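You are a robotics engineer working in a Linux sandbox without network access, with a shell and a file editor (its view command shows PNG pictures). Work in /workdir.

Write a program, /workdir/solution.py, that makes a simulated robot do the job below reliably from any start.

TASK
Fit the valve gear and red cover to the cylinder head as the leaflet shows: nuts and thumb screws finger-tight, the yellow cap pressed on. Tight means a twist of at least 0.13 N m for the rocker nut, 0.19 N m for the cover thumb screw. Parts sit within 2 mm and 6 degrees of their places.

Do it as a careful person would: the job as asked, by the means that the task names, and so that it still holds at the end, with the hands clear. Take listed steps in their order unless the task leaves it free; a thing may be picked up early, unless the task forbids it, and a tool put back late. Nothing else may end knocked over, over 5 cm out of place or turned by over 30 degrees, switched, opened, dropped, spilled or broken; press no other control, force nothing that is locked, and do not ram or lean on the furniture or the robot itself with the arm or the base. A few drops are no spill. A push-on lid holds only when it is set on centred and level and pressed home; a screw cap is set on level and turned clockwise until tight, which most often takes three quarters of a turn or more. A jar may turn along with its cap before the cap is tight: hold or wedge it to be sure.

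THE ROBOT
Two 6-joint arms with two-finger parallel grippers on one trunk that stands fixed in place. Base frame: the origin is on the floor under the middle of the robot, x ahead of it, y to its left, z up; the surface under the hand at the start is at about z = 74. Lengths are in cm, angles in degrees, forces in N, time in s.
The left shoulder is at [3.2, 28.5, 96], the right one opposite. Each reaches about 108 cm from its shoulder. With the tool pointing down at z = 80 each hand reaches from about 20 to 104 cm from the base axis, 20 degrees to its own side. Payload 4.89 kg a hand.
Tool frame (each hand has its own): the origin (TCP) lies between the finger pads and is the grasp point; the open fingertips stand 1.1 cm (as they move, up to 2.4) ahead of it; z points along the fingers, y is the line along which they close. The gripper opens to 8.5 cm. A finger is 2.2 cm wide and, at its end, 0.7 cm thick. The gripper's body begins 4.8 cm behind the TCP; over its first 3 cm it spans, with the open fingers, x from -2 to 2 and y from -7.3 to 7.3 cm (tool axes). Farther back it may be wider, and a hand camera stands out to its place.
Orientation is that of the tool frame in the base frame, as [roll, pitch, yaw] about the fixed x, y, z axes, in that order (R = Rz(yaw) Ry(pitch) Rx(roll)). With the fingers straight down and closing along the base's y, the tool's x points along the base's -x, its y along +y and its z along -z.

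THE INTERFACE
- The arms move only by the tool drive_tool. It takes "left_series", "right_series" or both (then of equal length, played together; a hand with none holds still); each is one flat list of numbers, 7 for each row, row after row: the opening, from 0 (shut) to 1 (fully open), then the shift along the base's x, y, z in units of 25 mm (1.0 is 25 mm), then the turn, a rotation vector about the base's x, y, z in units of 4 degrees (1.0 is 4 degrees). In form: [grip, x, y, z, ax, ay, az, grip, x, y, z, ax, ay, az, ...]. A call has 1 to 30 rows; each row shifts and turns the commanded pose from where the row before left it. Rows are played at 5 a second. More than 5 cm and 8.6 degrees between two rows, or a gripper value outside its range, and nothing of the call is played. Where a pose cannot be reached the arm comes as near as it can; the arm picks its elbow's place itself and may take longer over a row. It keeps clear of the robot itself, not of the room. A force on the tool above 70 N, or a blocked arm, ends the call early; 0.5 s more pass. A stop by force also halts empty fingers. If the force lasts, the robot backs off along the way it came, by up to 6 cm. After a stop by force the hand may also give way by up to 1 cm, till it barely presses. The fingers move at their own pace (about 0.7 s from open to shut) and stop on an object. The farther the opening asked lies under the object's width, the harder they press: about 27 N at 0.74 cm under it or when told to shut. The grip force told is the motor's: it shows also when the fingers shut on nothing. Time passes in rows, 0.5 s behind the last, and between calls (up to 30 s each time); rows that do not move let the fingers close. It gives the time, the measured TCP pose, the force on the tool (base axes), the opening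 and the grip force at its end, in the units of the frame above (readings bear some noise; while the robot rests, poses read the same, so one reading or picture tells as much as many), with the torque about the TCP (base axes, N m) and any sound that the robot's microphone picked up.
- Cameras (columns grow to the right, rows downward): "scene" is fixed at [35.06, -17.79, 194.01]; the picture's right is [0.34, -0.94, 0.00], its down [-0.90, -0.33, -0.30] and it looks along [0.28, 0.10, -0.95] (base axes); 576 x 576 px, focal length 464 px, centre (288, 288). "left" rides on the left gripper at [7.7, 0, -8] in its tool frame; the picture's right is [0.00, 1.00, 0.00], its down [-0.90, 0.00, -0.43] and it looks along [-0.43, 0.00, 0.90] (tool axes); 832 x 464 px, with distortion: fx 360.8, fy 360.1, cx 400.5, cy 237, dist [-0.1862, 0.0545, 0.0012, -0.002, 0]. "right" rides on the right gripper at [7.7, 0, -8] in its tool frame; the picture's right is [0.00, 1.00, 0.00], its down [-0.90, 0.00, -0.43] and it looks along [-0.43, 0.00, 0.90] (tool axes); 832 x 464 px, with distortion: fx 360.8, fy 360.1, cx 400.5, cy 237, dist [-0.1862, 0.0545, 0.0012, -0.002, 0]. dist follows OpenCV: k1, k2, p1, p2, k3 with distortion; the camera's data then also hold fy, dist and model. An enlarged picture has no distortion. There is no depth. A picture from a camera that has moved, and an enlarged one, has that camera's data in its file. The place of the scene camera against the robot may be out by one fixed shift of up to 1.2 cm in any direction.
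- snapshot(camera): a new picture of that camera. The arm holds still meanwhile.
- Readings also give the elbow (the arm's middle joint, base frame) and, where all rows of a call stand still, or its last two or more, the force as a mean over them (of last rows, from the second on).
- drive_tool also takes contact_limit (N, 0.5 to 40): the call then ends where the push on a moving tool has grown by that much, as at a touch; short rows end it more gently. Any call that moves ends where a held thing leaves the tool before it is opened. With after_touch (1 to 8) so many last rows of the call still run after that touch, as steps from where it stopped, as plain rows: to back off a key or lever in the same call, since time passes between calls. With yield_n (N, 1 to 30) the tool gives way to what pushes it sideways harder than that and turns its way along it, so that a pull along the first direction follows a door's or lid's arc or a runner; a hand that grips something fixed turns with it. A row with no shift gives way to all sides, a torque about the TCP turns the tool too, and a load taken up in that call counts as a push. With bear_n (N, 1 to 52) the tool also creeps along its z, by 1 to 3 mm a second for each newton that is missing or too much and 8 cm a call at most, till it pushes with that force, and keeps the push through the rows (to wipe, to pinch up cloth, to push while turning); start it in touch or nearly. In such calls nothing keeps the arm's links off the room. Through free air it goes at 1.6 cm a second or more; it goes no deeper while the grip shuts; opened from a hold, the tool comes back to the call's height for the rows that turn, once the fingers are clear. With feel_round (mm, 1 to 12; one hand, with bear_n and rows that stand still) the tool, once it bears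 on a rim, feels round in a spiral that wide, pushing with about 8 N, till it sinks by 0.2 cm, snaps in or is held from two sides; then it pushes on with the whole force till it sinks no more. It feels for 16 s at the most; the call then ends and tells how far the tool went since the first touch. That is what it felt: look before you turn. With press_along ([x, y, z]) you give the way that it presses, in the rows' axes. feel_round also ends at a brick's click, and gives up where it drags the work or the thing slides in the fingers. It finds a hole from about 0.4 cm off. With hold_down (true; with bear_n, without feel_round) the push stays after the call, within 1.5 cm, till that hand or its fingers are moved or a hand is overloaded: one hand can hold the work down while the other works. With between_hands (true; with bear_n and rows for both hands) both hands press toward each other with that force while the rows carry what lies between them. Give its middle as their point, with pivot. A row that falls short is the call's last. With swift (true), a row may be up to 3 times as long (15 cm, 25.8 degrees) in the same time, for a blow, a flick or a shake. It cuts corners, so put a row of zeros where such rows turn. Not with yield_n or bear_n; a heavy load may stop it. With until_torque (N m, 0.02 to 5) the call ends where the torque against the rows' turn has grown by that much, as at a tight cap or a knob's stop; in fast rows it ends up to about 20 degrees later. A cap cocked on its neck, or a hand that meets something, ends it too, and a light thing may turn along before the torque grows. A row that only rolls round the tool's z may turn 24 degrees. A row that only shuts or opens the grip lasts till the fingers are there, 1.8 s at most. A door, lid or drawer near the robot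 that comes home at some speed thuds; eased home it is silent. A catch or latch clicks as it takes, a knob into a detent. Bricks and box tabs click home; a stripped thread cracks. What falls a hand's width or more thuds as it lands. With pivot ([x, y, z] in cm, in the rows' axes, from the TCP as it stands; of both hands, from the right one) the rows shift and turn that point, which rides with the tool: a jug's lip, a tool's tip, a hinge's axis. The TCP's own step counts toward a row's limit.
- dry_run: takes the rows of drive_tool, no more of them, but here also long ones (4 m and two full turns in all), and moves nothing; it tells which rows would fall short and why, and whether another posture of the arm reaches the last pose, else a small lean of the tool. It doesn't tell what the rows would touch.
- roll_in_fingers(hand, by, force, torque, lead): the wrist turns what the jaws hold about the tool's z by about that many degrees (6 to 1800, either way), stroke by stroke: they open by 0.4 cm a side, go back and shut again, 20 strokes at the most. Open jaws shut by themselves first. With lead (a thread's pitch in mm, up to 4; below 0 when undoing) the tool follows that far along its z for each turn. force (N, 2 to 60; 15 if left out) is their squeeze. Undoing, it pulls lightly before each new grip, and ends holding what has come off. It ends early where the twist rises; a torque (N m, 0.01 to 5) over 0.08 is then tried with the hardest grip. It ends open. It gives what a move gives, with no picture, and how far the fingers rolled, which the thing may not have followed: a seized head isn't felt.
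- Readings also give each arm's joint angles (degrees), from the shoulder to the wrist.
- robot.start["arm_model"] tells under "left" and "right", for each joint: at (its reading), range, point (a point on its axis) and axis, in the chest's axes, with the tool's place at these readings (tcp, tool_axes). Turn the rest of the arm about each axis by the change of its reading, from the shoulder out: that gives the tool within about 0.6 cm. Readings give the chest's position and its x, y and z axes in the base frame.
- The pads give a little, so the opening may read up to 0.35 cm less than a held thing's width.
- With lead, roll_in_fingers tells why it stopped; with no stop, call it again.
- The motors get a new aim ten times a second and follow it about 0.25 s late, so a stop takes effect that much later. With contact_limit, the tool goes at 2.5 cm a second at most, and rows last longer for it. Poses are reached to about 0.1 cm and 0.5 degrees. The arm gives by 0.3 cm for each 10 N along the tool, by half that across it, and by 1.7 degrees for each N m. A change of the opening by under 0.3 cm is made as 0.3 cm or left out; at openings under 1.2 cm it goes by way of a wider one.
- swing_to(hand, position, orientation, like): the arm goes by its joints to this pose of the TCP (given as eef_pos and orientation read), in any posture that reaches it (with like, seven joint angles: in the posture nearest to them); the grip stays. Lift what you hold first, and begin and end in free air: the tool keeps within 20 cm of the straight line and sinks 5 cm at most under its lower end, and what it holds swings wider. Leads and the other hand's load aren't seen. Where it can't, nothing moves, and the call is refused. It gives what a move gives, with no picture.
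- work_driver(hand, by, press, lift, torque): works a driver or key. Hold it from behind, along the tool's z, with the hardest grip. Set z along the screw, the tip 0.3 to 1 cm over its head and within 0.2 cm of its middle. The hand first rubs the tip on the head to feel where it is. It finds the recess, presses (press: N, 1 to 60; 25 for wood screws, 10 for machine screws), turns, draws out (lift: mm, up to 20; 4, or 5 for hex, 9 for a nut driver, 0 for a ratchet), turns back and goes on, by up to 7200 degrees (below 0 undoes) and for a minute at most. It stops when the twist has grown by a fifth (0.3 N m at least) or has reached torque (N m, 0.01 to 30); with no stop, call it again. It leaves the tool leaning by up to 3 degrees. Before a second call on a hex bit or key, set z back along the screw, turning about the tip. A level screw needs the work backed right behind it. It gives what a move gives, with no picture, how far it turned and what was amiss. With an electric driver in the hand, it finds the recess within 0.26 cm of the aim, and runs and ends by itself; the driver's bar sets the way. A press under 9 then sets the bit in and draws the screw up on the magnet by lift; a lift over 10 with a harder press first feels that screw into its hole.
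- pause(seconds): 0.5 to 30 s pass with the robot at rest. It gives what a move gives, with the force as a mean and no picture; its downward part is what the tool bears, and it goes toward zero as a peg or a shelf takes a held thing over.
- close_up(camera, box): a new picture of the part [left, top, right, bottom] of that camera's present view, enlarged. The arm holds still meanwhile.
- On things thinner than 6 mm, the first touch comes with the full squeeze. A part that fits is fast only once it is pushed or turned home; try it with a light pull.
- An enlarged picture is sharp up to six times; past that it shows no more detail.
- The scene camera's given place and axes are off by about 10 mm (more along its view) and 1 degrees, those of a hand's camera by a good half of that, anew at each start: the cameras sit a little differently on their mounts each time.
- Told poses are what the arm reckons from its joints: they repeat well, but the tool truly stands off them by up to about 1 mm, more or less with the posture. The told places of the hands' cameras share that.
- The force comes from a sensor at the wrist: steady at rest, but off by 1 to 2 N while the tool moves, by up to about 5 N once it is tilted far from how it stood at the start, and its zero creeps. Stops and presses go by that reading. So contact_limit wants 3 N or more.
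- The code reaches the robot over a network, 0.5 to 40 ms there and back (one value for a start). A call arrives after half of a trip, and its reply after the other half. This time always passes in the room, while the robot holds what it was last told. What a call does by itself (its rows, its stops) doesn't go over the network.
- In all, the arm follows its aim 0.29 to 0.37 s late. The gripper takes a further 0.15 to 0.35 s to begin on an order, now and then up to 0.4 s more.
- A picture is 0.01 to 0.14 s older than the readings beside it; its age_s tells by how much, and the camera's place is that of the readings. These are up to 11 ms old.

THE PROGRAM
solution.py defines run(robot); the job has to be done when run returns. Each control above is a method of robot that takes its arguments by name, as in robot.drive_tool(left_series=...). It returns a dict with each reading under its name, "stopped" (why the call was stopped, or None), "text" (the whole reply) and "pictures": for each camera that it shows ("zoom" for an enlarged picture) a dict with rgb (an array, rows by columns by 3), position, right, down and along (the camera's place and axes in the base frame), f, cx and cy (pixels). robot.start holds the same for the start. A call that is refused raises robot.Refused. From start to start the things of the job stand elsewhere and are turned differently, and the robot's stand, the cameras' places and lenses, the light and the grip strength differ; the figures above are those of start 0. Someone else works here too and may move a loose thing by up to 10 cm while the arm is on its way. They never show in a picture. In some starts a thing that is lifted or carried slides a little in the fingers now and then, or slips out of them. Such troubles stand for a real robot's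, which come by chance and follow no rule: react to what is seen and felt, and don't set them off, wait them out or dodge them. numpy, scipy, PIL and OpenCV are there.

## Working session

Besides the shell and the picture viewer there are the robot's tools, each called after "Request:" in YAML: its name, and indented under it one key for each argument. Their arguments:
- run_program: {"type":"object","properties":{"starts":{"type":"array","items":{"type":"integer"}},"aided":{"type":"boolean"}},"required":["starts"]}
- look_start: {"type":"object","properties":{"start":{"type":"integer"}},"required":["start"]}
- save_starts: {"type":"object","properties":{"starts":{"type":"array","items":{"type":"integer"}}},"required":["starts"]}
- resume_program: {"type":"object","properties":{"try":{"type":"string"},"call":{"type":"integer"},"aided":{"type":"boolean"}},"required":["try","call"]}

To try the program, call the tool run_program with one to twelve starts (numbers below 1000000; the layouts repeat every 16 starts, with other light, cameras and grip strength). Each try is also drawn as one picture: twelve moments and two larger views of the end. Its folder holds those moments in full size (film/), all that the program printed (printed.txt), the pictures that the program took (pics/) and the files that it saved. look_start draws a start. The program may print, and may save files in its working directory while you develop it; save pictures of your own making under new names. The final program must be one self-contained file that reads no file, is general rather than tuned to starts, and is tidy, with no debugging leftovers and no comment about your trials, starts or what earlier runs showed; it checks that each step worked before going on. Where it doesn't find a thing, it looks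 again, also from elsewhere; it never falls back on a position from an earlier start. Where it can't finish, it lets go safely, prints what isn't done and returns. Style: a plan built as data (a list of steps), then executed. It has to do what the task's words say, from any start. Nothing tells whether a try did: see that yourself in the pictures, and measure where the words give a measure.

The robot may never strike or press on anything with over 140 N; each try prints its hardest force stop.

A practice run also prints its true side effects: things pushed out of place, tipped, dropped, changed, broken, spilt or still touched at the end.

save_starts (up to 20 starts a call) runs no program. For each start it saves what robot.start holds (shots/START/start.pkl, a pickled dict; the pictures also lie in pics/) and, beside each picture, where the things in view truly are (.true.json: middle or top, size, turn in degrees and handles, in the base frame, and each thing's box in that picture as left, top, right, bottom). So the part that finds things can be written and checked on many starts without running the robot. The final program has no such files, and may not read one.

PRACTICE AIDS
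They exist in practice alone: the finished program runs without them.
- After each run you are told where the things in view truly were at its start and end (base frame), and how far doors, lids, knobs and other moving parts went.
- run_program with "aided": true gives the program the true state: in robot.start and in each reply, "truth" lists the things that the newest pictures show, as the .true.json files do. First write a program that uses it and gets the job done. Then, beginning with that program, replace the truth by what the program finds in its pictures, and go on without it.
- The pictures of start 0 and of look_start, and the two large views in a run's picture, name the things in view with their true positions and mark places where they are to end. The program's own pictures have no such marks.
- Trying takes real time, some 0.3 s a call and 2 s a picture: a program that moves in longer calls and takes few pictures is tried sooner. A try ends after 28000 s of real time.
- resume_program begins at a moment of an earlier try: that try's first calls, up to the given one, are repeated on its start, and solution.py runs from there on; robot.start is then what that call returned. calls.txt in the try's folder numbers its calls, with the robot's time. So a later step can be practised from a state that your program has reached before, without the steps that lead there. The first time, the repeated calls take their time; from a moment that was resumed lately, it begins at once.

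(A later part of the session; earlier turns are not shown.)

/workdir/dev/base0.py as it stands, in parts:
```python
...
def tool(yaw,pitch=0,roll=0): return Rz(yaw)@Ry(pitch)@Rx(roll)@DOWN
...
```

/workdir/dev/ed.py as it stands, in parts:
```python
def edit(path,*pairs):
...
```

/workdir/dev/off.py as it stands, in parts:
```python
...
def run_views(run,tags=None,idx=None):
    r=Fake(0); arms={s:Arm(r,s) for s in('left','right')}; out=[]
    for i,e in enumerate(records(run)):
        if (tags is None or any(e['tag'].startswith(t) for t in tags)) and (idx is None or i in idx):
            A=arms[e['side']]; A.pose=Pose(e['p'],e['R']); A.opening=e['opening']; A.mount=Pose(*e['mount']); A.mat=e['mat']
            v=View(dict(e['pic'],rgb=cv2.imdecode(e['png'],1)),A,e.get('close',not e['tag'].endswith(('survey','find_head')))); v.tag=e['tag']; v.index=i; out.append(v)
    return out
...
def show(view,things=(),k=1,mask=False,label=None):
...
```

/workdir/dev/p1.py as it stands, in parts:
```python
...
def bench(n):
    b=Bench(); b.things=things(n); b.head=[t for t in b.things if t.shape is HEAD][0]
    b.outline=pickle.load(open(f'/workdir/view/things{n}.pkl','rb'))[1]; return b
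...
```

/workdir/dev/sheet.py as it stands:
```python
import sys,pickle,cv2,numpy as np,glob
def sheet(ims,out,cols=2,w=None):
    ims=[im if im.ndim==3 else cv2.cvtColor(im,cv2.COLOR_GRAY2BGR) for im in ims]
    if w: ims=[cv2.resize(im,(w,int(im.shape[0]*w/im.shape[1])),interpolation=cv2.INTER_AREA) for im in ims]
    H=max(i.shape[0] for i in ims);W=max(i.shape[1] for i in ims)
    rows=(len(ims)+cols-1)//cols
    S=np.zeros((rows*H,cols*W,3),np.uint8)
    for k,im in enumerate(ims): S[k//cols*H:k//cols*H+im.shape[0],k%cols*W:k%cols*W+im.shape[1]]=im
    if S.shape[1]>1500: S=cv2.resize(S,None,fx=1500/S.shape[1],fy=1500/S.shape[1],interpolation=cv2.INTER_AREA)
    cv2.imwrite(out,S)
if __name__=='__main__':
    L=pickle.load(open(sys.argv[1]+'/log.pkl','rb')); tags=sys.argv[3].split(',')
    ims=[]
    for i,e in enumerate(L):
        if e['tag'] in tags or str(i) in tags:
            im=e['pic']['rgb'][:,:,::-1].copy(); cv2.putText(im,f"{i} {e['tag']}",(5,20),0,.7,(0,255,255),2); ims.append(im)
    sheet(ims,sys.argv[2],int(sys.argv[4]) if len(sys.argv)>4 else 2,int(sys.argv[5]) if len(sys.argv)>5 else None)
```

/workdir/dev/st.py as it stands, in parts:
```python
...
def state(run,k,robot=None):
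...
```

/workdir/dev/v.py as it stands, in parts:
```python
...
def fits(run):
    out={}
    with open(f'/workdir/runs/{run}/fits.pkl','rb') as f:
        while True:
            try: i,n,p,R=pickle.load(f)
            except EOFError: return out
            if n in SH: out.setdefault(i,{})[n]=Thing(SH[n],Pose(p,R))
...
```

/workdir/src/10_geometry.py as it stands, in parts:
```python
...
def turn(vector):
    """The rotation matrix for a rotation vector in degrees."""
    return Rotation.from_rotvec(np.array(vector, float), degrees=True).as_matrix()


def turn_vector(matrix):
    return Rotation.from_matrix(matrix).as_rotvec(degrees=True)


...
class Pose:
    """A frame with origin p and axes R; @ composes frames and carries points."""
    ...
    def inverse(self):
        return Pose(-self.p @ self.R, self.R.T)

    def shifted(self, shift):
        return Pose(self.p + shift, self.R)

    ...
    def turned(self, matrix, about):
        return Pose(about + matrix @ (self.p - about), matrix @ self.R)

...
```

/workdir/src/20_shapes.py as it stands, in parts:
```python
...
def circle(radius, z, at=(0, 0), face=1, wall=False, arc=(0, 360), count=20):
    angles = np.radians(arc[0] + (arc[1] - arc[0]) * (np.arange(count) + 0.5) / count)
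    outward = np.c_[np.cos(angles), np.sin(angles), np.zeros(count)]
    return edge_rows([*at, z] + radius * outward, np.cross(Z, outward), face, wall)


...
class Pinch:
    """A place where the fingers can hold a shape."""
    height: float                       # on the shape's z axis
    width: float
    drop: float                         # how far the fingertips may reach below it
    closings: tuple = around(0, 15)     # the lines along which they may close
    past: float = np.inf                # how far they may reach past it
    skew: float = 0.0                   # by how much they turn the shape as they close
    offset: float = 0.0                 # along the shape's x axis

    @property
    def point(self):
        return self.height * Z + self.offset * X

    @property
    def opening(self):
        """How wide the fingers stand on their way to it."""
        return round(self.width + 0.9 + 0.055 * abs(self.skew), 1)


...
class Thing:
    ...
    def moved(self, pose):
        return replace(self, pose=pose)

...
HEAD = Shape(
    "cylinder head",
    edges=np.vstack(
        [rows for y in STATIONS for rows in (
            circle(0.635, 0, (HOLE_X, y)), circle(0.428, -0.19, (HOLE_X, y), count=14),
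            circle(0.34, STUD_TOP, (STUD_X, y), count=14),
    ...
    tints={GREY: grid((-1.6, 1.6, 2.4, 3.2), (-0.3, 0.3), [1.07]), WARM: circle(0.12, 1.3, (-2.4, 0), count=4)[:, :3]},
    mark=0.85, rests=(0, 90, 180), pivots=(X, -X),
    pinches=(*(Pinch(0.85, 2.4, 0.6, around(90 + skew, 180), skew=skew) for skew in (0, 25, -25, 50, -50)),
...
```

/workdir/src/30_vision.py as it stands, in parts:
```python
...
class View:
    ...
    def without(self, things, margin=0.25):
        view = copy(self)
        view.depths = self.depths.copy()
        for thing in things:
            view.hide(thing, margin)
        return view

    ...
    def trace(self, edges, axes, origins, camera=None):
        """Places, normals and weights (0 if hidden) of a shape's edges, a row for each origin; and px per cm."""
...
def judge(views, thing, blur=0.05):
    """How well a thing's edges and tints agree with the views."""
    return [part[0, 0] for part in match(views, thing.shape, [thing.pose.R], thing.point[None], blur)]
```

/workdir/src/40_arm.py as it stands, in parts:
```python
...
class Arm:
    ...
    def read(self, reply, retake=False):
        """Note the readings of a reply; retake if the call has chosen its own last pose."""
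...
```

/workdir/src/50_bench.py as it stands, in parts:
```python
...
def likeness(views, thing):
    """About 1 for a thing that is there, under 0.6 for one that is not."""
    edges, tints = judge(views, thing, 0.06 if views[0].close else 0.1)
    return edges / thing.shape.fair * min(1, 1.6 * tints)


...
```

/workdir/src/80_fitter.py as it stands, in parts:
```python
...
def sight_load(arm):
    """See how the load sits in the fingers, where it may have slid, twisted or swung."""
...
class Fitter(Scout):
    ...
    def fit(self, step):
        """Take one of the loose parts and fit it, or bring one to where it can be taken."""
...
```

```bash
cd /workdir; cat src/80_fitter*; cat dev/dbg.py dev/drop.py; cat rs.sh tr.sh
```

```text
# ---------------------------------------------------------------- fitting the parts

def sight_load(arm):
    """See how the load sits in the fingers, where it may have slid, twisted or swung."""
    held, view = arm.held, arm.look_at(arm.held, 1.0)
    shape, (across, closing, along) = ROD_TIP if held.shape is PUSHROD else held.shape, arm.pose.R.T
    slender, step = shape in (ROD_TIP, SCREW), yaw_step(shape, 0.1)
    angles = step * np.arange(-12, 13)[abs(step * np.arange(-12, 13)) < 28]
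    turns = [turn(twist * along + swing * closing) @ held.pose.R
             for twist in (angles if shape in (ROCKER, COVER, SCREW) else [0]) for swing in angles]
    slides = np.zeros(1) if shape is ROD_TIP else span(-0.6, 0.6, 0.1)
    spots, spokes = held.point + slides[:, None] * across, np.vstack(shape.solids) - shape.mark * Z
    sweeps = np.array([np.linalg.norm(spokes @ (axes - held.pose.R).T, axis=1).max() for axes in turns])
    scores = match([view], shape, turns, spots, 0.04 if shape is ROD_TIP else 0.08)[0]
    k, j = np.unravel_index(np.argmax(scores - 0.15 * np.sqrt(np.hypot(sweeps[:, None], slides))), scores.shape)
    seen = Thing(shape, Pose(spots[j] - shape.mark * turns[k][:, 2], turns[k]))
    spread = (0.1, 0.1, 0.02, *[2 if slender else 0.7] * 3)
    seen = refine([view], seen, spread, (0.15, 0.1, 0.06), turn_onto(Z, unit(seen.point - view.camera.p)))
    arm.load = held.moved(arm.pose.inverse() @ seen.pose)


class Fitter(Scout):
    """Picks up the parts and fits them."""

    begun = None                    # the step whose part was last carried toward its seat
    rolled, snapped = 0, False      # how far that part has been turned, and whether it was heard to snap

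    # ---- picking up

    def sight(self, arm, thing, reach):
        """Look at a loose thing once more, and better its pose."""
        if thing.shape is PUSHROD and thing.tilt < 1:
            return self.sight_rod(arm, thing)
        seen = settle([arm.look_at(thing, reach + 0.7).without(self.bench.others(thing), 0.1)], thing, reach / 5, 5)
        if seen.score < 0.5:
            self.bench.doubted.append(thing)
            raise Trouble(f"a {thing.shape.name} is not where it was")
        shift, thing.pose = np.abs(seen.corners - thing.corners).max(), seen.pose
        if shift > 0.8:
            raise Moved(f"a {thing.shape.name} lies a little elsewhere")

    def sight_rod(self, arm, rod):
        """A standing pushrod mirrors the wood, so it is placed by its block."""
        block = self.bench.loose(BLOCK)[0]
        seen = settle([arm.look(rod.pose @ (3 * Z), 14)], block, 0.15)
        if seen.score < 0.35:
            raise Trouble("the pushrod block is not where it was")
        rod.pose = seen.pose @ block.pose.inverse() @ rod.pose
        block.pose = seen.pose

    def take(self, way):
        arm, thing, pinch = way.arm, way.thing, way.pinch
        hold, squared = thing.pose.inverse() @ way.tool, way.load.R
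        arm.set_opening(pinch.opening)
        self.travel(arm, way.tool.raised(LOOK))
        self.sight(arm, thing, 1.2)
        arm.go((thing.pose @ hold).raised(2.5), 0.5, contact_limit=8)
        self.sight(arm, thing, 0.5)
        tool = thing.pose @ hold
        arm.trim(tool.raised(2.5))
        if arm.feel_down(tool.p[2], 0.3) and arm.pose.p[2] > tool.p[2] + 0.25:
            raise Trouble(f"the fingers touched something on their way to a {thing.shape.name}")
        arm.drive([arm.aim])
        self.sight(arm, thing, 0.3)
        if not arm.close_on(pinch):
            raise Trouble(f"the fingers did not close on the {thing.shape.name}")
        self.bench.things.remove(thing)
        load = arm.pose.inverse() @ thing.pose
        load = load.turned(squared @ load.R.T, load @ pinch.point)
        arm.load = thing.moved(load.shifted(-(load @ pinch.point) * Y))
        arm.go(arm.aim.raised(4), 1.5, rest=0)

    # ---- setting down

    def let_go(self, arm):
        """Open the fingers and lift them off the load; gives the thing as it was left."""
        thing, arm.load = arm.held, None
        self.bench.things.append(thing)
        arm.set_opening(arm.opening + 0.9)
        arm.go(arm.aim.raised(5), 1.5)
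        return thing

    def set_aside(self, arm, poses):
        """Put the load down on the mat in one of these poses; tells whether there was a way to."""
        goal = best_placing(arm, arm.load.pose, arm.pinch, hovering(arm.load.shape, poses), 75, self.bench.obstacles())[1]
        if goal:
            self.begun = None
            self.travel(arm, (goal @ arm.load.pose.inverse()).raised(2.5))
            sight_load(arm)
            arm.feel_down(arm.pose.p[2] - 4)
            thing = self.let_go(arm)
            thing.pose = thing.toppled().pose
        return bool(goal)

    def way_to_fit(self, step, thing, pose):
        """How a thing that lay in this pose could be taken when its step comes, or None."""
        if pose is thing.pose and self.bench.burdened(thing):
            return None
        others = self.bench.others(thing)
        if step.shape in (SCREW, CAP):
            others = [other.moved(self.bench.head.pose) if other.shape is COVER else other for other in others]
        return best_way(self.arms, thing.moved(pose), self.seats(step), step.steepest, Obstacles(others), fitting=True)

    def make_way(self, step, things):
        """Move or right one of the things so that it can be taken for the step, or else a part that lies beside them."""
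        gaps = {other: Obstacles(things).gaps(other.skin, 8).min() for other in self.bench.others(*things)
                if other.shape in PARTS and not other.seat and (other.shape is not PUSHROD or other.tilt > 1)}
        for thing in things + sorted((other for other in gaps if gaps[other] < 6), key=gaps.get):
            for tilt in [] if self.bench.burdened(thing) else release_tilts(thing):
                poses = [pose for pose in free_poses(self.bench, thing, tilt)
                         if thing in gaps or tilt != thing.shape.rests[0] or self.way_to_fit(step, thing, pose)]
                if way := best_way(self.arms, thing, hovering(thing.shape, poses), 70, self.bench.obstacles(thing), fitting=False):
                    self.take(way)
                    if not self.set_aside(way.arm, poses):
                        raise Moved(f"the {thing.shape.name} is not held as it should be")
                    return True
        return False

    # ---- putting in place

    def sight_work(self, arm, point):
        """Better the pose of the head, as this camera sees it from here."""
        work = self.bench.work
        hiding = [thing for thing in self.bench.things if thing.seat and work.shape is HEAD]
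        view = arm.look(point, 16).without(hiding + ([arm.held] if arm.load else []), 0.15)
        seen = refine([view], work, (0.15, 0.15, 0, 0, 0, 0.3), (0.2, 0.1, 0.06, 0.04))
        if judge([view], seen, 0.1)[0] > 0.25:
            self.bench.place_work(seen.pose)

    def seats(self, step):
        return spins(step.shape, (self.bench.head.pose @ Pose(step.seat)).raised(step.proud))

    def line_up(self, arm, step):
        """Bring the load straight over its seat. Gives the tool's height with the load at rest there."""
        goal = best_placing(arm, arm.load.pose, arm.pinch, self.seats(step), step.steepest + 12, self.bench.obstacles())[1]
        if not goal:
            raise Trouble(f"the {step.shape.name} cannot be fitted as it is held")
        hover = step.entry - step.proud + 1.6
        tool = (goal @ arm.load.pose.inverse()).raised(hover)
        faint = step.shape is PUSHROD           # its tip shows only while the hole is not behind it
        self.travel(arm, tool.shifted(1.8 * faint * tool.R[:, 1]))
        for count in range(3):
            if count == 0 or not faint:
                sight_load(arm)
            self.sight_work(arm, goal.p + step.entry * Z)
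            held = arm.held
            goal = min(self.seats(step), key=lambda seat: np.linalg.norm(turn_vector(seat.R @ held.pose.R.T)))
            if step.shape.symmetry < 90:
                goal = Pose(goal.p, turn_onto(held.pose.axis, Z) @ held.pose.R)
            tool = goal @ arm.load.pose.inverse()
            if step.shape not in (PUSHROD, SCREW) and lean(tool) > 5:
                raise Moved(f"the {step.shape.name} has swung in the fingers")
            arm.trim(tool.raised(hover))
            if np.abs(arm.held.corners - held.corners).max() < 0.35:
                break
        return tool.p[2]

    def insert(self, arm, step):
        """Lower the load until it rests where it should, feeling for the way in if it stands on a rim."""
        for _ in range(3):
            height = self.line_up(arm, step)
            hover = arm.aim
            arm.feel_down(height - 0.7)
            if arm.pose.p[2] > height + 0.3:
                self.snapped = "snap" in arm.bear(8, 1, feel_round=3)
                arm.feel_down(height - 0.7)
            if self.snapped or abs(arm.pose.p[2] - height) < 0.3:
                return
            arm.go(arm.aim.raised(hover.p[2] - arm.aim.p[2]), 0.5)
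        raise Trouble(f"the {step.shape.name} does not go into its place")

    def grip_in_place(self, step, thing):
        """Come straight down round a part that rests on its seat. Gives the arm, if it has got hold of it."""
        pinch, seats = step.shape.pinches[0], self.seats(step)
        hold = Pose((pinch.height + finger_reach(pinch.width) - min(pinch.drop, 0.7)) * Z, pointing_down(0))
        options = [(*best_placing(arm, hold.inverse(), pinch, seats, 2, self.bench.obstacles(thing)), arm) for arm in self.arms]
        _, seat, arm = min(options, key=lambda option: option[0])
        if not seat:
            raise Trouble(f"the seat of the {step.shape.name} cannot be reached")
        arm.set_opening(pinch.opening)
        self.travel(arm, (seat @ hold).raised(4))
        self.sight_work(arm, seat.p + step.entry * Z)
        tool = Pose(self.seats(step)[0].p, seat.R) @ hold
        arm.trim(tool.raised(4))
        if arm.feel_down(tool.p[2], 0.3) and arm.pose.p[2] > tool.p[2] + 0.25 or not arm.close_on(pinch):
            arm.go(arm.aim.raised(5), 1.5)
            return None
        self.bench.things = self.bench.others(thing)
        arm.load = Thing(step.shape, hold.inverse())
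        return arm

    def inspect(self, arm, thing, step, felt=False):
        """See that a part sits in its place, and note it as fitted; one that was felt there need not show well."""
        thing.pose = self.bench.head.pose @ Pose(step.seat)
        view = arm.look_at(thing).without(self.bench.others(thing), 0)
        turns = [turn(yaw * Z) @ thing.pose.R for yaw in span(-30, 30, 2)]
        seen = best_poses([view], thing.shape, turns, thing.point + grid(*[(-0.1, 0, 0.1)] * 2, [0]), 0.15, 1)[0]
        seen = refine([view], seen, (0.05, 0.05, 0, 0, 0, 2), (0.12, 0.08))
        shows = judge([view], seen, 0.1)[0] > 0.4 * thing.shape.fair
        if shows and thing.shape is ROCKER and abs(wrap(seen.pose.yaw - thing.pose.yaw)) > 4:
            thing.pose, self.begun = seen.pose, None
            raise Moved("the rocker sits askew")
        if not (shows or felt):
            raise Trouble(f"the {step.shape.name} does not show in its place")
        thing.seat = Pose(step.seat)

    # ---- the ways to finish a part that the hand holds on its seat; each gives the arm and the part

    def leave(self, arm, step):
        return arm, self.let_go(arm)

    def tighten(self, arm, step):
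        """Roll the part between the fingers until it has run down its thread and is tight."""
        if lean(arm.pose) > 3 and not (arm := self.grip_in_place(step, self.let_go(arm))):
            raise Trouble(f"the {step.shape.name} does not stand in its hole")
        thing, arm.load = arm.held, None
        self.bench.things.append(thing)
        for _ in range(3):
            self.rolled += arm.roll_by(1800, torque=step.twist, lead=step.lead)
            if tight := "twist" in arm.stopped and self.rolled > 1440:
                break
        arm.go(arm.aim.raised(5), 1.5)
        if not tight:
            raise Trouble(f"the {step.shape.name} does not run down tight")
        return arm, thing

    def press(self, arm, step):
        """Push the cap with the shut fingertips until it snaps home."""
        thing = self.let_go(arm)
        arm.set_opening(0)
        arm.feel_down(arm.pose.p[2] - 5)
        self.snapped = self.snapped or any("snap" in arm.bear(force, 3) for force in (32, 48))
        arm.go(arm.aim.raised(4), 1.5)
        arm.set_opening(FULL_OPENING)
        if not self.snapped:
            raise Trouble("the cap did not snap home")
        return arm, thing

    # ---- what a step of the plan does; each tells whether the step is done

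    def fit(self, step):
        """Take one of the loose parts and fit it, or bring one to where it can be taken."""
        seat = self.seats(step)[0]
        if self.begun is step and (arm := self.grip_in_place(step, None)):
            self.inspect(*step.finish(self, arm, step), step, felt=True)
            return True
        self.begun, self.rolled, self.snapped = None, 0, False
        things = sorted(self.bench.loose(step.shape), key=lambda thing: np.linalg.norm(thing.point - seat.p))
        if not things:
            raise Trouble(f"no {step.shape.name} is in sight")
        for thing in things:
            if way := self.way_to_fit(step, thing, thing.pose):
                self.take(replace(way, thing=thing))
                self.begun = step
                self.insert(way.arm, step)
                self.inspect(*step.finish(self, way.arm, step), step)
                return True
        if not self.make_way(step, things):
            self.bench.doubted += things
            raise Trouble(f"there is no way to take a {step.shape.name}")
        return False

    def lay_ready(self, step):
        """Move those parts that the fitted cover would be in the way of."""
        if self.bench.lacking(step.shape):
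            raise Trouble(f"a {step.shape.name} is not in sight")
        return not any(self.make_way(step, [thing]) for thing in self.bench.loose(step.shape)
                       if not self.way_to_fit(step, thing, thing.pose))

    def free_hands(self):
        """Get both hands empty and clear of the bench."""
        for arm in self.arms:
            if arm.pose.p[2] < 95:
                arm.move(arm.aim.raised(6), 1.5, rest=2)
            if arm.load and not any(self.set_aside(arm, free_poses(self.bench, arm.held, tilt)) for tilt in release_tilts(arm.held)):
                raise Trouble(f"there is no room to put the {arm.load.shape.name} down")

    def carry_out(self, step):
        """Do a step; after any trouble, free the hands, look again and try anew."""
        trouble = None
        for _ in range(14):
            try:
                if trouble:
                    self.free_hands()
                    if not isinstance(trouble, Moved):
                        self.survey()
                trouble = None
                if step.do(self, step):
                    return
            except Trouble as error:
                print(f"Trying again: {error}.")
                trouble = error
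        raise Trouble(f"the {step.shape.name} took too many tries")

    def withdraw(self):
        """Leave the hands empty and well clear; a load that finds no free patch is lowered where it is."""
        for arm in self.arms:
            with suppress(Trouble):
                self.free_hands()
            with suppress(Trouble):
                if arm.load:
                    arm.feel_down(TABLE)
                    self.let_go(arm)
                self.follow(arm, self.parking(arm))


# ---------------------------------------------------------------- the plan

@dataclass
class Step:
    shape: Shape
    seat: tuple                 # where its foot ends, in the head's frame
    entry: float                # how far over the seat it comes to its hole or stud
    finish: Callable = Fitter.leave
    steepest: float = 2         # how far the tool may lean when it sets the part in
    proud: float = 0.0          # how far over the seat it rests until it is screwed or pressed home
    twist: float = 0.0
    lead: float = 0.0           # mm a turn
    do: Callable = Fitter.fit


CLOSING = (
    [Step(SCREW, (0, y, 0), 7.5, Fitter.tighten, steepest=65, proud=0.65, twist=0.28, lead=1.0) for y in BOSSES]
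    + [Step(CAP, (0, 0, 8.55), 1.25, Fitter.press, proud=0.2)])
PLAN = (
    [Step(PUSHROD, (HOLE_X, y, -4.4), 4.4, steepest=55) for y in STATIONS]
    + [Step(ROCKER, (STUD_X, y, 2.5), 3.35) for y in STATIONS]
    + [Step(COLLAR, (STUD_X, y, 4.0), 1.85) for y in STATIONS]
    + [Step(NUT, (STUD_X, y, 5.0), 0.85, Fitter.tighten, proud=0.72, twist=0.2, lead=1.25) for y in STATIONS]
    + [replace(step, do=Fitter.lay_ready) for step in CLOSING[1:]]
    + [Step(COVER, (0, 0, 0), 6.5)]
    + CLOSING)


def run(robot):
    fitter, steps = Fitter(robot), list(PLAN)
    try:
        fitter.get_ready()
        while steps:
            fitter.carry_out(steps[0])
            steps.pop(0)
        print("All parts are fitted.")
    except (Trouble, robot.Refused) as trouble:
        print(f"Stopped: {trouble}. Not fitted: {', '.join(step.shape.name for step in steps if step.do is Fitter.fit)}.")
    fitter.withdraw()


# ---- debug wrapper (development only)
import pickle as _pk, time as _time, io as _io, base64 as _b64, sys as _sys
np.set_printoptions(precision=2,suppress=True,linewidth=200)
TAG=['']; NV=[0]; NC=[0]; RESUME=None; UNTIL=99; TRUTH=[None]
_SH={s.name:s for s in (HEAD,*STOCK)}
def _trace(*a):
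    with open('trace.txt','a') as f: print(*a,file=f)
def _log(e):
    with open('log.pkl','ab') as f: _pk.dump(e,f)
_vinit=View.__init__
def _view(self,picture,arm,close):
    _vinit(self,picture,arm,close)
    who=[f.f_code.co_name for f in (_sys._getframe(k) for k in (2,3,4))]
    who=[w for w in who if w not in('look','look_at','_w','_inspect')][0]
    _log(dict(tag=TAG[0]+who,close=close,side=arm.side,p=arm.pose.p,R=arm.pose.R,opening=arm.opening,mount=(arm.mount.p,arm.mount.R),mat=arm.mat,
        pic={k:v for k,v in picture.items() if k!='rgb'},png=cv2.imencode('.png',self.rgb,[cv2.IMWRITE_PNG_COMPRESSION,1])[1]))
    self.index=NV[0]; NV[0]+=1; _trace('  view',self.index,who)
View.__init__=_view
_refine=refine
def refine(views,thing,*a,**k):
    out=_refine(views,thing,*a,**k); name=thing.shape.name; P=out.pose
    if len(views)==1 or _sys._getframe(2).f_code.co_name=='sight':
        with open('fits.pkl','ab') as f: _pk.dump((views[-1].index,name,P.p,P.R),f)
        if TAG[0]:
            _trace('    fit',name,P.p,'yaw %.1f axis'%P.yaw,P.axis,'moved',P.p-thing.pose.p,'edges %.2f'%judge(views,out,.1)[0])
    return out
_sl=sight_load
def sight_load(arm):
    a=arm.load; _sl(arm); b=arm.load; d=np.abs(a.corners-b.corners).max()
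    _trace('    load',b.point,'shift',b.point-a.point,'turn',turn_vector(b.pose.R@a.pose.R.T).round(1))
    if d>.25: print('  slide',a.shape.name,NV[0]-1,b.point-a.point,turn_vector(b.pose.R@a.pose.R.T).round(1))
class _Proxy:
    def __init__(s,robot): s._r=robot; s.start=robot.start; s.Refused=robot.Refused
    def __getattr__(s,name):
        def call(**k):
            NC[0]+=1
            r=getattr(s._r,name)(**k)
            if r.get('truth'): TRUTH[0]=r['truth']
            if name not in('close_up','snapshot'):
                side=k.get('hand') or ('left' if 'left_series' in k else 'right')
                rows=np.reshape(k.get(side+'_series',np.zeros(7)),(-1,7))
                _trace(NC[0],name[:5],side[0],len(rows),np.round(rows[:,1:4].sum(0)*2.5,2),{a:b for a,b in k.items() if 'series' not in a and a!='hand'} or '',
                    '->',r[side+'_eef_pos'],r[side+'_orientation'],'F',r[side+'_wrist_force'],'M',r[side+'_moment'],'w',r[side+'_grip_width'],(r['stopped'] or '')[:60],
                    *[l for l in r['text'].split('\n') if ':' in l and not l.startswith(('left','right','chest','time','stopped'))],'t',r['time_s'])
            return r
        return call
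class _P(_pk.Pickler):
    def persistent_id(s,o):
        if isinstance(o,_Proxy): return 'robot'
        if isinstance(o,Shape) and _SH.get(o.name) is o: return o.name
        if isinstance(o,Step): return next(k for k,p in enumerate(PLAN) if p is o)
        if isinstance(o,Pinch): return next((sh.name,k) for sh in _SH.values() for k,p in enumerate(sh.pinches) if p is o)
        if isinstance(o,type) and globals().get(o.__name__) is o and o.__module__==Pose.__module__: return ('class',o.__name__,0)
def _load(data,robot):
    class U(_pk.Unpickler):
        def persistent_load(s,i):
            if i=='robot': return robot
            if isinstance(i,int): return PLAN[i]
            if isinstance(i,tuple): return globals()[i[1]] if len(i)==3 else _SH[i[0]].pinches[i[1]]
            return _SH[i]
    return U(_io.BytesIO(data)).load()
def _save(fitter,k):
    with open(f'state_{k:02d}.pkl','wb') as f: _P(f,protocol=4).dump((fitter,k,NC[0]))
class _Done(BaseException): pass
_fit=Fitter.carry_out
def _w(self,step):
    k=next(i for i,s in enumerate(PLAN) if s is step); _save(self,k)
    if k>=UNTIL: raise _Done
    TAG[0]=f'{k}:'; _trace('==== step',k,step.shape.name,'call',NC[0]); print(f'[{k} c{NC[0]} v{NV[0]}]',end=' ')
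    return _fit(self,step)
_sv=Scout.survey
def _survey(self):
    _sv(self); b=self.bench; print('(survey c%d v%d lacks %s)'%(NC[0],NV[0],' '.join(s.name for s in STOCK for _ in range(b.lacking(s)))),end=' ')
    _trace('   stock',*['\n      %s %s %s %.2f'%(t.shape.name,t.point,t.pose.axis if t.tilt>1 else '',t.score) for t in b.things if t.shape.pinches and not t.seat])
    if TRUTH[0]: _trace('   truth',*['\n      %s'%({k:v for k,v in t.items() if k in ('name','centre','size','turn')},) for t in TRUTH[0]])
Scout.survey=_survey
_rc=Bench.recognise
def _recognise(self,views,place,shape):
    F=_rc(self,views,place,shape)
    print('<exam v%d %s'%(NV[0],place.mean(0).round()),*['%s %s tilt %.0f %.2f'%(t.shape.name,t.point.round(1),t.tilt,t.score) for t in sorted(F,key=lambda t:-t.score)[:1]],end='> ')
    with open('exams.pkl','ab') as f: _pk.dump(([v.index for v in views],place,shape.name,[(t.pose.p,t.pose.R,t.score) for t in F],[(t.shape.name,t.pose.p,t.pose.R,t.shape.solids) for t in self.things]),f)
    return F
Bench.recognise=_recognise
Fitter.carry_out=_w
_run=run
def run(robot):
    global Fitter
    robot=_Proxy(robot)
    try:
        if RESUME:
            fitter,k,NC[0]=_load(_b64.b64decode(RESUME),robot)
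            _resume(fitter,k)
        else: _run(robot)
    except _Done: print('stopped for debugging at call',NC[0])
def _resume(fitter,k):
    for step in PLAN[k:]: fitter.carry_out(step)
    _save(fitter,len(PLAN))
    fitter.withdraw()
_ins=Fitter.inspect
def _inspect(self,arm,thing,step,felt=False):
    try: return _ins(self,arm,thing,step,felt)
    finally: _trace('   inspected',step.shape.name,'rolled',self.rolled,'felt',felt)
Fitter.inspect=_inspect

# ---- drop test
ROUNDS=[(ROCKER,COLLAR,NUT,CAP),(ROCKER,PUSHROD,NUT,COLLAR)]
def _drop(self,shape,rng,tilt=None):
    step=next(s for s in PLAN if s.shape is shape)
    for thing in rng.permutation(self.bench.loose(shape)):
        if way:=self.way_to_fit(step,thing,thing.pose): break
    else: return print('no way',shape.name)
    self.take(replace(way,thing=thing)); arm=way.arm
    clear=self.clearance(arm)
    for _ in range(200):
        spot=rng.choice(free_poses(self.bench,arm.held,shape.rests[0])).p
        goal=Pose(spot+rng.uniform(5,9)*Z,pointing_down(rng.uniform(-180,180),rng.choice([-1,1])*rng.uniform(50,80)))
        if clear(goal) and arm.slack(goal.raised(10))>2 and abs(arm.roll(goal))<120 and arm.sign*spot[1]>-5: break
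    else: goal=arm.aim
    self.travel(arm,goal); arm.load=None; arm.set_opening(8.5); arm.go(arm.aim.raised(8))
    self.bench.things.append(Thing(Shape('clutter',None,[box((-4,4),(-4,4),(0,2))],{}),Pose((*goal.p[:2],TABLE))))
    print('dropped',shape.name,goal.p.round())
_take=Fitter.take
def _tk(self,way):
    print('{take %s tilt %.0f pinch %.1f lean %.0f v%d}'%(way.thing.shape.name,way.thing.tilt,way.pinch.width,lean(way.tool),NV[0]),end=' '); _take(self,way)
Fitter.take=_tk
def _run(robot):
    f=Fitter(robot); f.get_ready(); rng=np.random.default_rng(int(f.bench.head.pose.p[0]*1000)); TAG[0]='t:'
    for k,shapes in enumerate(ROUNDS):
        _save(f,2*k); print('ROUND',k,'call',NC[0])
        for shape in shapes:
            try: _drop(f,shape,rng)
            except Trouble as e: print('drop failed',e); f.free_hands()
        _save(f,2*k+1); print('call',NC[0]); f.survey()
        for shape in shapes:
            step=replace(next(s for s in PLAN if s.shape is shape),do=Fitter.lay_ready)
            if f.bench.lacking(shape): print('LOST',shape.name); continue
            try: _fit(f,step)
            except Trouble as e: print('FAILED',e)
            print('=>',shape.name,[(round(t.tilt),bool(f.way_to_fit(step,t,t.pose))) for t in f.bench.loose(shape) if t.tilt>1 or not f.way_to_fit(step,t,t.pose)])
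    f.survey(); f.withdraw()
#!/bin/bash
# rs.sh RUN STEP [UNTIL] [extra files]: build solution.py to resume at that step
cd /workdir; f=runs/$1/state_$(printf %02d $2).pkl
python - <<E > /tmp/resume.py
import base64
print('RESUME=%r'%base64.b64encode(open('$f','rb').read()).decode()); print('UNTIL=${3:-99}')
E
grep -h "==== step $2 " runs/$1/trace.txt || tail -1 runs/$1/printed.txt
./mk.sh dev/dbg.py /tmp/resume.py "${@:4}"
#!/bin/bash
# tr.sh RUN STEP : compact trace of a step
sed -n "/==== step $2 /,/==== step $(($2+1)) /p" /workdir/runs/$1/trace.txt | sed -e 's/ M \[[^]]*\]//' -e "s/{'contact_limit': \([0-9]*\)}/cl\1/" -e 's/stopped in row \([0-9]*\).*force on the tool.*/TOUCH\1/' -e 's/ t [0-9.]*$//' -e 's/drive //' -e 's/  */ /g' -e 's/, /,/g' | cut -c1-170
```

```bash
cd /workdir; ls runs | tail -30; cat dev/sc.py dev/st.py dev/off.py dev/ed.py dev/ex.py
```

```text
021_start37
021_start38
021_start40
021_start41
021_start42
021_start43
021_start44
021_start45
021_start46
021_start47
022_start32
022_start41
022_start42
023_start49
023_start50
023_start51
023_start52
023_start53
023_start54
023_start55
023_start56
023_start59
023_start60
023_start61
023_start62
024_start51
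024_start56
024_start61
025_start55
025_start62
from st import *
from collections import defaultdict
S=defaultdict(list)
for n in sys.argv[1:]:
    run=f'023_start{n}'; f=state(run,0); B=f.bench
    V=run_views(run,['survey'])[:12]
    known=[t for t in B.things if t.shape in PARTS and t.shape is not PUSHROD]
    for t in B.things:
        if t.shape in (COVER,BLOCK,LEAFLET): S['survey',t.shape.name].append(likeness([v.without([o for o in B.things if o.shape is HEAD]) for v in V],t))
        if t.shape is PUSHROD: S['survey',t.shape.name].append(judge(V,t,.1)[0])
    bare=[v.without([t for t in B.things if t not in known]) for v in V]
    for t in known: S['survey',t.shape.name].append(settle(bare,t,.12).score)
    F=fits(run)
    for v in run_views(run):
        kind=v.tag.split(':')[-1]
        if kind in('sight','sight_rod','inspect','sight_work') and v.index in F:
            for t in F[v.index].values(): S[kind,t.shape.name].append(likeness([v],t) if kind in('sight','sight_rod') else judge([v],t,.1)[0])
for k in sorted(S): print(*k,len(S[k]),np.percentile(S[k],(0,5,20,50,100)))
# load a saved state offline
from v import *
import io
class _Dummy:
    def __setstate__(s,st): s.__dict__.update(st if isinstance(st,dict) else {})
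def state(run,k,robot=None):
    class U(pickle.Unpickler):
        def persistent_load(s,i):
            if i=='robot': return robot
            if isinstance(i,int): return PLAN[i]
            if isinstance(i,tuple): return globals()[i[1]] if len(i)==3 else SH[i[0]].pinches[i[1]]
            return SH[i]
    return U(open(f'/workdir/runs/{run}/state_{k:02d}.pkl','rb')).load()[0]
import os,sys,glob,pickle,json,time,types
sys.path.insert(0,'/workdir/dev')
exec(''.join(open(f).read() for f in sorted(glob.glob('/workdir/src/[0-9]*.py'))))
from sheet import sheet
np.set_printoptions(precision=2,suppress=True,linewidth=200)
class Fake:
    def __init__(s,n): s.start=pickle.load(open(f'/workdir/shots/{n}/start.pkl','rb'))
def start_views(n):
    r=Fake(n); out=[]
    for side in('left','right'):
        A=Arm(r,side); p=dict(r.start['pictures'][side])
        K=np.array([[p['f'],0,p['cx']],[0,p['fy'],p['cy']],[0,0,1]]); K2=np.array([[400,0,416],[0,400,280],[0,0,1.]])
        p['rgb']=cv2.undistort(p['rgb'],K,np.array(p['dist']),None,K2); p.update(f=400,cx=416,cy=280); out.append(View(p,A,False)); A.mat=out[-1].mat_chroma()
    return out
def records(run):
    with open(f'/workdir/runs/{run}/log.pkl','rb') as f:
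        while True:
            try: yield pickle.load(f)
            except EOFError: return
def run_views(run,tags=None,idx=None):
    r=Fake(0); arms={s:Arm(r,s) for s in('left','right')}; out=[]
    for i,e in enumerate(records(run)):
        if (tags is None or any(e['tag'].startswith(t) for t in tags)) and (idx is None or i in idx):
            A=arms[e['side']]; A.pose=Pose(e['p'],e['R']); A.opening=e['opening']; A.mount=Pose(*e['mount']); A.mat=e['mat']
            v=View(dict(e['pic'],rgb=cv2.imdecode(e['png'],1)),A,e.get('close',not e['tag'].endswith(('survey','find_head')))); v.tag=e['tag']; v.index=i; out.append(v)
    return out
def truth(n):
    seen={}
    for k in (n%16,n%16+16):
      for c in('scene','left','right'):
        for t in json.load(open(f'/workdir/shots/{k}/pics/000_{c}.true.json'))['things']: seen[(t['name'],tuple(t['centre']))]=t
    return list(seen.values())
def show(view,things=(),k=1,mask=False,label=None):
    im=cv2.resize(view.rgb[:,:,::-1],None,fx=k,fy=k,interpolation=cv2.INTER_CUBIC)
    if mask: im[cv2.resize(np.minimum(view.depths,999),im.shape[1::-1])<900,0]=200
    for t in things:
        u,n,v,_=view.trace(t.shape.edges,t.pose.R,t.pose.p[None])
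        for q in u[v>0]: cv2.circle(im,(int(((q.real+.5)*k-.5)*16),int(((q.imag+.5)*k-.5)*16)),14,(0,255,0),-1,cv2.LINE_AA,4)
    cv2.putText(im,label or f"{getattr(view,'index','')} {getattr(view,'tag','')}",(5,22),0,.8,(0,255,255),2)
    return im
def edit(path,*pairs):
    path='/workdir/'+path; s=open(path).read()
    for a,b in pairs:
        if isinstance(a,tuple):
            i=s.index(a[0]); j=s.index(a[1],i) if a[1] else len(s); s=s[:i]+b+s[j:]
        else:
            assert s.count(a)==1,(path,a,s.count(a)); s=s.replace(a,b)
    open(path,'w').write(s)
from cases import *
def exams(run):
    out=[]
    with open(f'/workdir/runs/{run}/exams.pkl','rb') as f:
        while True:
            try: idx,place,name,F,T=pickle.load(f)
            except EOFError: return out
            out.append(types.SimpleNamespace(idx=idx,place=place,shape=SH[name],finds=sorted([Thing(SH[name],Pose(p,R),s) for p,R,s in F],key=lambda t:-t.score),things=[Thing(SH.get(a) or Shape(a,None,so,{}),Pose(p,R)) for a,p,R,so in T]))
def exam(run,last,shape): return next(e for e in exams(run) if e.idx[-1]==last-1 and e.shape is shape)
```

```bash
cd /workdir/dev; export OMP_NUM_THREADS=1 OPENBLAS_NUM_THREADS=1; cat v.py | head -40; cat > q.py <<'E'
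from st import *
from collections import defaultdict
S=defaultdict(list); ims=[]
for n in (52,55,56,61,62,54):
    run=f'023_start{n}'; F=fits(run)
    for v in run_views(run,['0:','1:','2:','3:']):
        k,kind=v.tag.split(':')
        if kind!='inspect' or v.index not in F: continue
        f=state(run,int(k)+1); t=next(iter(F[v.index].values()))
        others=[o for o in f.bench.things if np.linalg.norm(o.pose.p-t.pose.p)>1]
        w=v.without(others,0)
        for blur in (.03,.05,.1,.15):
            S['in',blur].append(judge([w],t,blur)[0])
            for d in ((1.1,0,0),(0,1.1,0),(0,-1.1,0),(-1.1,0,0)): S['off',blur].append(judge([w],t.moved(t.pose.shifted(d)),blur)[0])
        if len(ims)<6 and k in '03': ims.append(show(w,[t],mask=True))
for k in sorted(S): print(*k,len(S[k]),np.percentile(S[k],(0,5,20,50,95,100)))
cv2.imwrite('/workdir/view/a.png',np.vstack([np.hstack([cv2.resize(i,(600,335)) for i in ims[k:k+2]]) for k in (0,2,4)]))
E
python q.py
```

```text
# v.py RUN idx... : sheet of views with the last fits drawn
from off import *
SH={s.name:s for s in (HEAD,LEAFLET,BLOCK,PUSHROD,ROCKER,COLLAR,NUT,COVER,SCREW,CAP)}
def fits(run):
    out={}
    with open(f'/workdir/runs/{run}/fits.pkl','rb') as f:
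        while True:
            try: i,n,p,R=pickle.load(f)
            except EOFError: return out
            if n in SH: out.setdefault(i,{})[n]=Thing(SH[n],Pose(p,R))
def full(run): return run if os.path.isdir(f'/workdir/runs/{run}') else os.path.basename(glob.glob(f'/workdir/runs/{run}*')[0])
if __name__=='__main__':
    run=full(sys.argv[1]); idx=[]
    for a in sys.argv[2:]:
        if a[0].isdigit(): idx+=list(range(int(a.split('-')[0]),int(a.split('-')[-1])+1))
    F=fits(run); ims=[]
    for v in run_views(run,idx=idx):
        im=show(v,[] if 'raw' in sys.argv else F.get(v.index,{}).values(),mask='mask' in sys.argv)
        if 'crop' in sys.argv:
            h,w=im.shape[:2]; im=np.ascontiguousarray(im[:,(w-h)//2:(w+h)//2]); cv2.putText(im,f'{v.index} {v.tag}',(5,h-10),0,.8,(0,255,255),2)
        ims.append(im)
    cols=next((int(a[1:]) for a in sys.argv if a[0]=='c' and a[1:].isdigit()),3)
    sheet(ims,'/workdir/view/a.png',cols)
in 0.03 24 [0.16 0.2  0.34 0.47 0.55 0.62]
in 0.05 24 [0.33 0.34 0.41 0.48 0.57 0.58]
in 0.1 24 [0.45 0.46 0.48 0.51 0.62 0.64]
in 0.15 24 [0.37 0.38 0.43 0.46 0.51 0.53]
off 0.03 96 [-0.    0.01  0.03  0.06  0.13  0.17]
off 0.05 96 [-0.03  0.01  0.04  0.08  0.15  0.17]
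off 0.1 96 [-0.19 -0.09 -0.03  0.08  0.2   0.23]
off 0.15 96 [-0.26 -0.18 -0.09  0.06  0.22  0.28]
```

```bash
cd /workdir/dev; export OMP_NUM_THREADS=1 OPENBLAS_NUM_THREADS=1; cat > q.py <<'E'
from st import *
from collections import defaultdict
S=defaultdict(list); ims=[]
for n in sys.argv[1:]:
    run=f'023_start{n}'; F=fits(run)
    for v in run_views(run):
        if ':' not in v.tag: continue
        k,kind=v.tag.split(':')
        if kind not in('inspect','sight_work') or v.index not in F: continue
        try: f=state(run,int(k))
        except Exception as e: continue
        t=next(iter(F[v.index].values()))
        if kind=='inspect':
            w=v.without([o for o in f.bench.things if o.seat or o.shape is HEAD],0)
            S['in',t.shape.name].append(likeness([w],t))
            for d in ((1.1,0,0),(0,1.1,0),(0,0,.8)): S['off',t.shape.name].append(likeness([w],t.moved(t.pose.shifted(d))))
for k in sorted(S): print(*k,len(S[k]),np.percentile(S[k],(0,5,20,50,95,100)))
E
python q.py 52 55 56 > /tmp/a.txt & python q.py 61 62 54 ; wait; cat /tmp/a.txt
```

```text
in cap 2 [1.04 1.04 1.04 1.05 1.06 1.06]
in collar 12 [1.03 1.03 1.04 1.05 1.07 1.08]
in cover 2 [1.07 1.07 1.08 1.08 1.09 1.09]
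in nut 11 [0.75 0.76 0.77 0.9  0.96 0.97]
in pushrod 12 [0.81 0.82 0.83 0.99 1.22 1.26]
in rocker 12 [0.73 0.76 0.79 0.86 1.02 1.03]
in thumb screw 4 [0.91 0.92 0.97 1.01 1.11 1.13]
off cap 6 [-0.05 -0.02  0.09  0.23  0.53  0.53]
off collar 36 [-0.3  -0.27 -0.22 -0.1   0.57  0.58]
off cover 6 [0.36 0.39 0.48 0.51 0.68 0.68]
off nut 33 [-0.19 -0.17 -0.12  0.03  0.27  0.28]
off pushrod 36 [0.01 0.03 0.1  0.24 0.62 0.65]
off rocker 36 [-0.24 -0.18 -0.14  0.26  0.59  0.69]
off thumb screw 12 [-0.14 -0.14  0.01  0.18  0.46  0.47]
in cap 3 [0.96 0.97 0.99 1.02 1.05 1.05]
in collar 12 [1.   1.01 1.03 1.04 1.07 1.08]
in cover 3 [1.06 1.06 1.06 1.07 1.07 1.08]
in nut 12 [0.73 0.74 0.75 0.79 0.92 0.93]
in pushrod 12 [0.85 0.87 0.94 1.01 1.21 1.25]
in rocker 12 [0.72 0.73 0.76 0.81 0.91 0.98]
in thumb screw 6 [0.95 0.96 0.98 0.99 1.04 1.04]
off cap 9 [-0.05 -0.04  0.03  0.18  0.6   0.6 ]
off collar 36 [-0.31 -0.27 -0.21 -0.08  0.5   0.55]
off cover 9 [0.4  0.41 0.45 0.52 0.57 0.59]
off nut 36 [-0.21 -0.16 -0.08  0.02  0.29  0.31]
off pushrod 36 [-0.04  0.05  0.15  0.27  0.56  0.65]
off rocker 36 [-0.23 -0.19 -0.14  0.22  0.6   0.63]
off thumb screw 18 [-0.2  -0.18 -0.05  0.06  0.37  0.39]
```

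```bash
cd /workdir/dev; export OMP_NUM_THREADS=1 OPENBLAS_NUM_THREADS=1; python - <<'E'
from ed import edit
edit('src/20_shapes.py',("mark=0.85, rests=(0, 90, 180), pivots=(X, -X),","mark=0.85, rests=(0, 90, 180), pivots=(X, -X), fair=0.75,"),
 ('''    @property
    def propped(self):''','''    @property
    def usual(self):
        """Whether it lies in its usual way."""
        return abs(self.tilt - self.shape.rests[0]) < 5

    @property
    def propped(self):'''))
edit('src/80_fitter.py',("if seen.score < 0.5:\n            self.bench.doubted","if seen.score < (0.5 if thing.usual else 0.38):\n            self.bench.doubted"),
 ("shows = judge([view], seen, 0.1)[0] > 0.4 * thing.shape.fair","shows = likeness([view], seen) > 0.55"),
 ("""        trouble = None
        for _ in range(14):
            try:""","""        trouble, last_survey = None, self.surveys + 6
        for _ in takewhile(lambda _: self.surveys < last_survey, range(14)):
            try:"""))
E
cat > q.py <<'E'
from st import *
import re
from collections import defaultdict
S=defaultdict(list)
for n in sys.argv[1:]:
    run=f'023_start{n}'; F=fits(run); T=open(f'/workdir/runs/{run}/trace.txt').read()
    old={int(m[1]):(np.array(m[2].split(),float),np.array(m[3].split(),float)) for m in re.finditer(r'view (\d+) sight_load\n(?:    fit[^\n]*\n)*    load \[[^\]]*\] shift \[([^\]]*)\] turn \[([^\]]*)\]',T)}
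    for v in run_views(run,idx=set(old)):
        t=next(iter(F[v.index].values())); e=v.tool
        arm=copy(v.arm); P=[r for r in [v]][0]
        arm.pose=Pose(v.tool.p,v.tool.R); L=t.moved(arm.pose.inverse()@t.pose)
        s,w=old[v.index]; prior=L.moved(L.pose.turned(turn(-w),L.point).shifted(-s))
        arm.load=prior; arm.look_at=lambda *a:v
        sight_load(arm); b=arm.load
        d=np.abs(b.corners-L.corners).max(); foot=np.linalg.norm((b.pose.p-L.pose.p)[:2])
        S[t.shape.name].append(d)
        if d>.15: print(n,v.index,t.shape.name,'old turn',w,'new',turn_vector(b.pose.R@prior.pose.R.T).round(1),'d %.2f'%d)
for k in sorted(S): print(k,len(S[k]),np.percentile(S[k],(50,80,95,100)))
E
python q.py 52 55 56 49 53 59 > /tmp/a.txt & python q.py 61 62 54 50 51 60; wait; cat /tmp/a.txt
```

```text
61 172 thumb screw old turn [-0.   7.7 -1.5] new [-0.1 -1.7 -1.6] d 0.23
62 170 cap old turn [-0. -0. -0.] new [  0.  -23.7   0. ] d 1.00
50 142 thumb screw old turn [-0.   0.2  0. ] new [-0.  -1.7  0.3] d 0.29
50 172 thumb screw old turn [ 0.  -0.7 -0. ] new [ 0.1 -2.5 -0.1] d 0.28
cap 3 [0.02 0.61 0.9  1.  ]
collar 24 [0.   0.   0.   0.01]
cover 4 [0.01 0.01 0.01 0.01]
nut 22 [0.   0.   0.   0.01]
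pushrod 25 [0.   0.   0.01 0.01]
rocker 25 [0.   0.01 0.01 0.01]
thumb screw 8 [0.04 0.26 0.29 0.29]
52 173 nut old turn [-0. -0. -0.] new [ -0.  -12.8  -0. ] d 0.25
52 220 thumb screw old turn [-0.4  0.8 -1.3] new [-0.2 -2.  -0.6] d 0.35
52 222 thumb screw old turn [-0.2  0.3  0.2] new [-0.3 -2.3  0.2] d 0.39
52 236 cap old turn [0.  0.1 0. ] new [-0.  -3.1 -0. ] d 0.19
52 238 cap old turn [0.  0.1 0. ] new [-0.1 -3.  -0. ] d 0.18
55 169 thumb screw old turn [-1.   8.6 -2.2] new [ 0.1  3.4 -1.2] d 0.18
55 198 thumb screw old turn [ 0.1 -3.9  0.7] new [-0.2 -2.6  0.2] d 0.15
56 229 thumb screw old turn [-0.  -0.1 -0.3] new [-0.   0.1 -0.4] d 0.21
cap 7 [0.01 0.14 0.18 0.19]
collar 20 [0.   0.   0.01 0.01]
cover 3 [0.01 0.01 0.01 0.01]
nut 28 [0.   0.01 0.11 0.25]
pushrod 24 [0.   0.   0.01 0.01]
rocker 27 [0.   0.01 0.04 0.13]
thumb screw 11 [0.06 0.21 0.37 0.39]
```

```bash
cd /workdir/dev; export OMP_NUM_THREADS=1 OPENBLAS_NUM_THREADS=1; cat > sl.py <<'E'
# sl.py N:view ... : redo sight_load; old fit red, new green
from st import *
import re
def redo(n,i,pre='023'):
    run=f'{pre}_start{n}'; F=fits(run); T=open(f'/workdir/runs/{run}/trace.txt').read()
    old={int(m[1]):(np.array(m[2].split(),float),np.array(m[3].split(),float)) for m in re.finditer(r'view (\d+) sight_load\n(?:    fit[^\n]*\n)*    load \[[^\]]*\] shift \[([^\]]*)\] turn \[([^\]]*)\]',T)}
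    v=run_views(run,idx=[i])[0]; t=next(iter(F[i].values()))
    arm=copy(v.arm); arm.pose=Pose(v.tool.p,v.tool.R); L=t.moved(arm.pose.inverse()@t.pose)
    s,w=old[i]; prior=L.moved(L.pose.turned(turn(-w),L.point).shifted(-s))
    arm.load=prior; arm.look_at=lambda *a:v; P=arm.held
    sight_load(arm); return v,P,t,arm.held
if __name__=='__main__':
    ims=[]
    for a in sys.argv[1:]:
        v,P,t,h=redo(*map(int,a.split(':')))
        im=show(v,[h],mask=True); u,_,w,_=v.trace(t.shape.edges,t.pose.R,t.pose.p[None])
        for q in u[w>0]: cv2.circle(im,(int(q.real),int(q.imag)),1,(0,0,255),-1)
        H,W=im.shape[:2]; im=np.ascontiguousarray(im[:,(W-H)//2-40:(W+H)//2+40]); cv2.putText(im,a,(5,H-10),0,.8,(0,255,255),2); ims.append(im)
        print(a,'prior %.2f old %.2f new %.2f'%tuple(judge([v],x,.08)[0] for x in (P,t,h)),'foot',(h.pose.p-t.pose.p))
    sheet(ims,'/workdir/view/a.png',3)
E
python sl.py 62:170 52:236 52:220 52:222 50:142 61:172
```

```text
62:170 prior 0.67 old 0.67 new 0.83 foot [ 0.08 -0.06  0.12]
52:236 prior 0.49 old 0.69 new 0.75 foot [0.09 0.11 0.06]
52:220 prior 0.35 old 0.61 new 0.68 foot [ 0.4  -0.17  0.05]
52:222 prior 0.63 old 0.60 new 0.69 foot [ 0.4  -0.22  0.07]
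50:142 prior 0.51 old 0.56 new 0.59 foot [ 0.15  0.02 -0.29]
61:172 prior 0.70 old 0.86 new 0.86 foot [0.01 0.   0.01]
```

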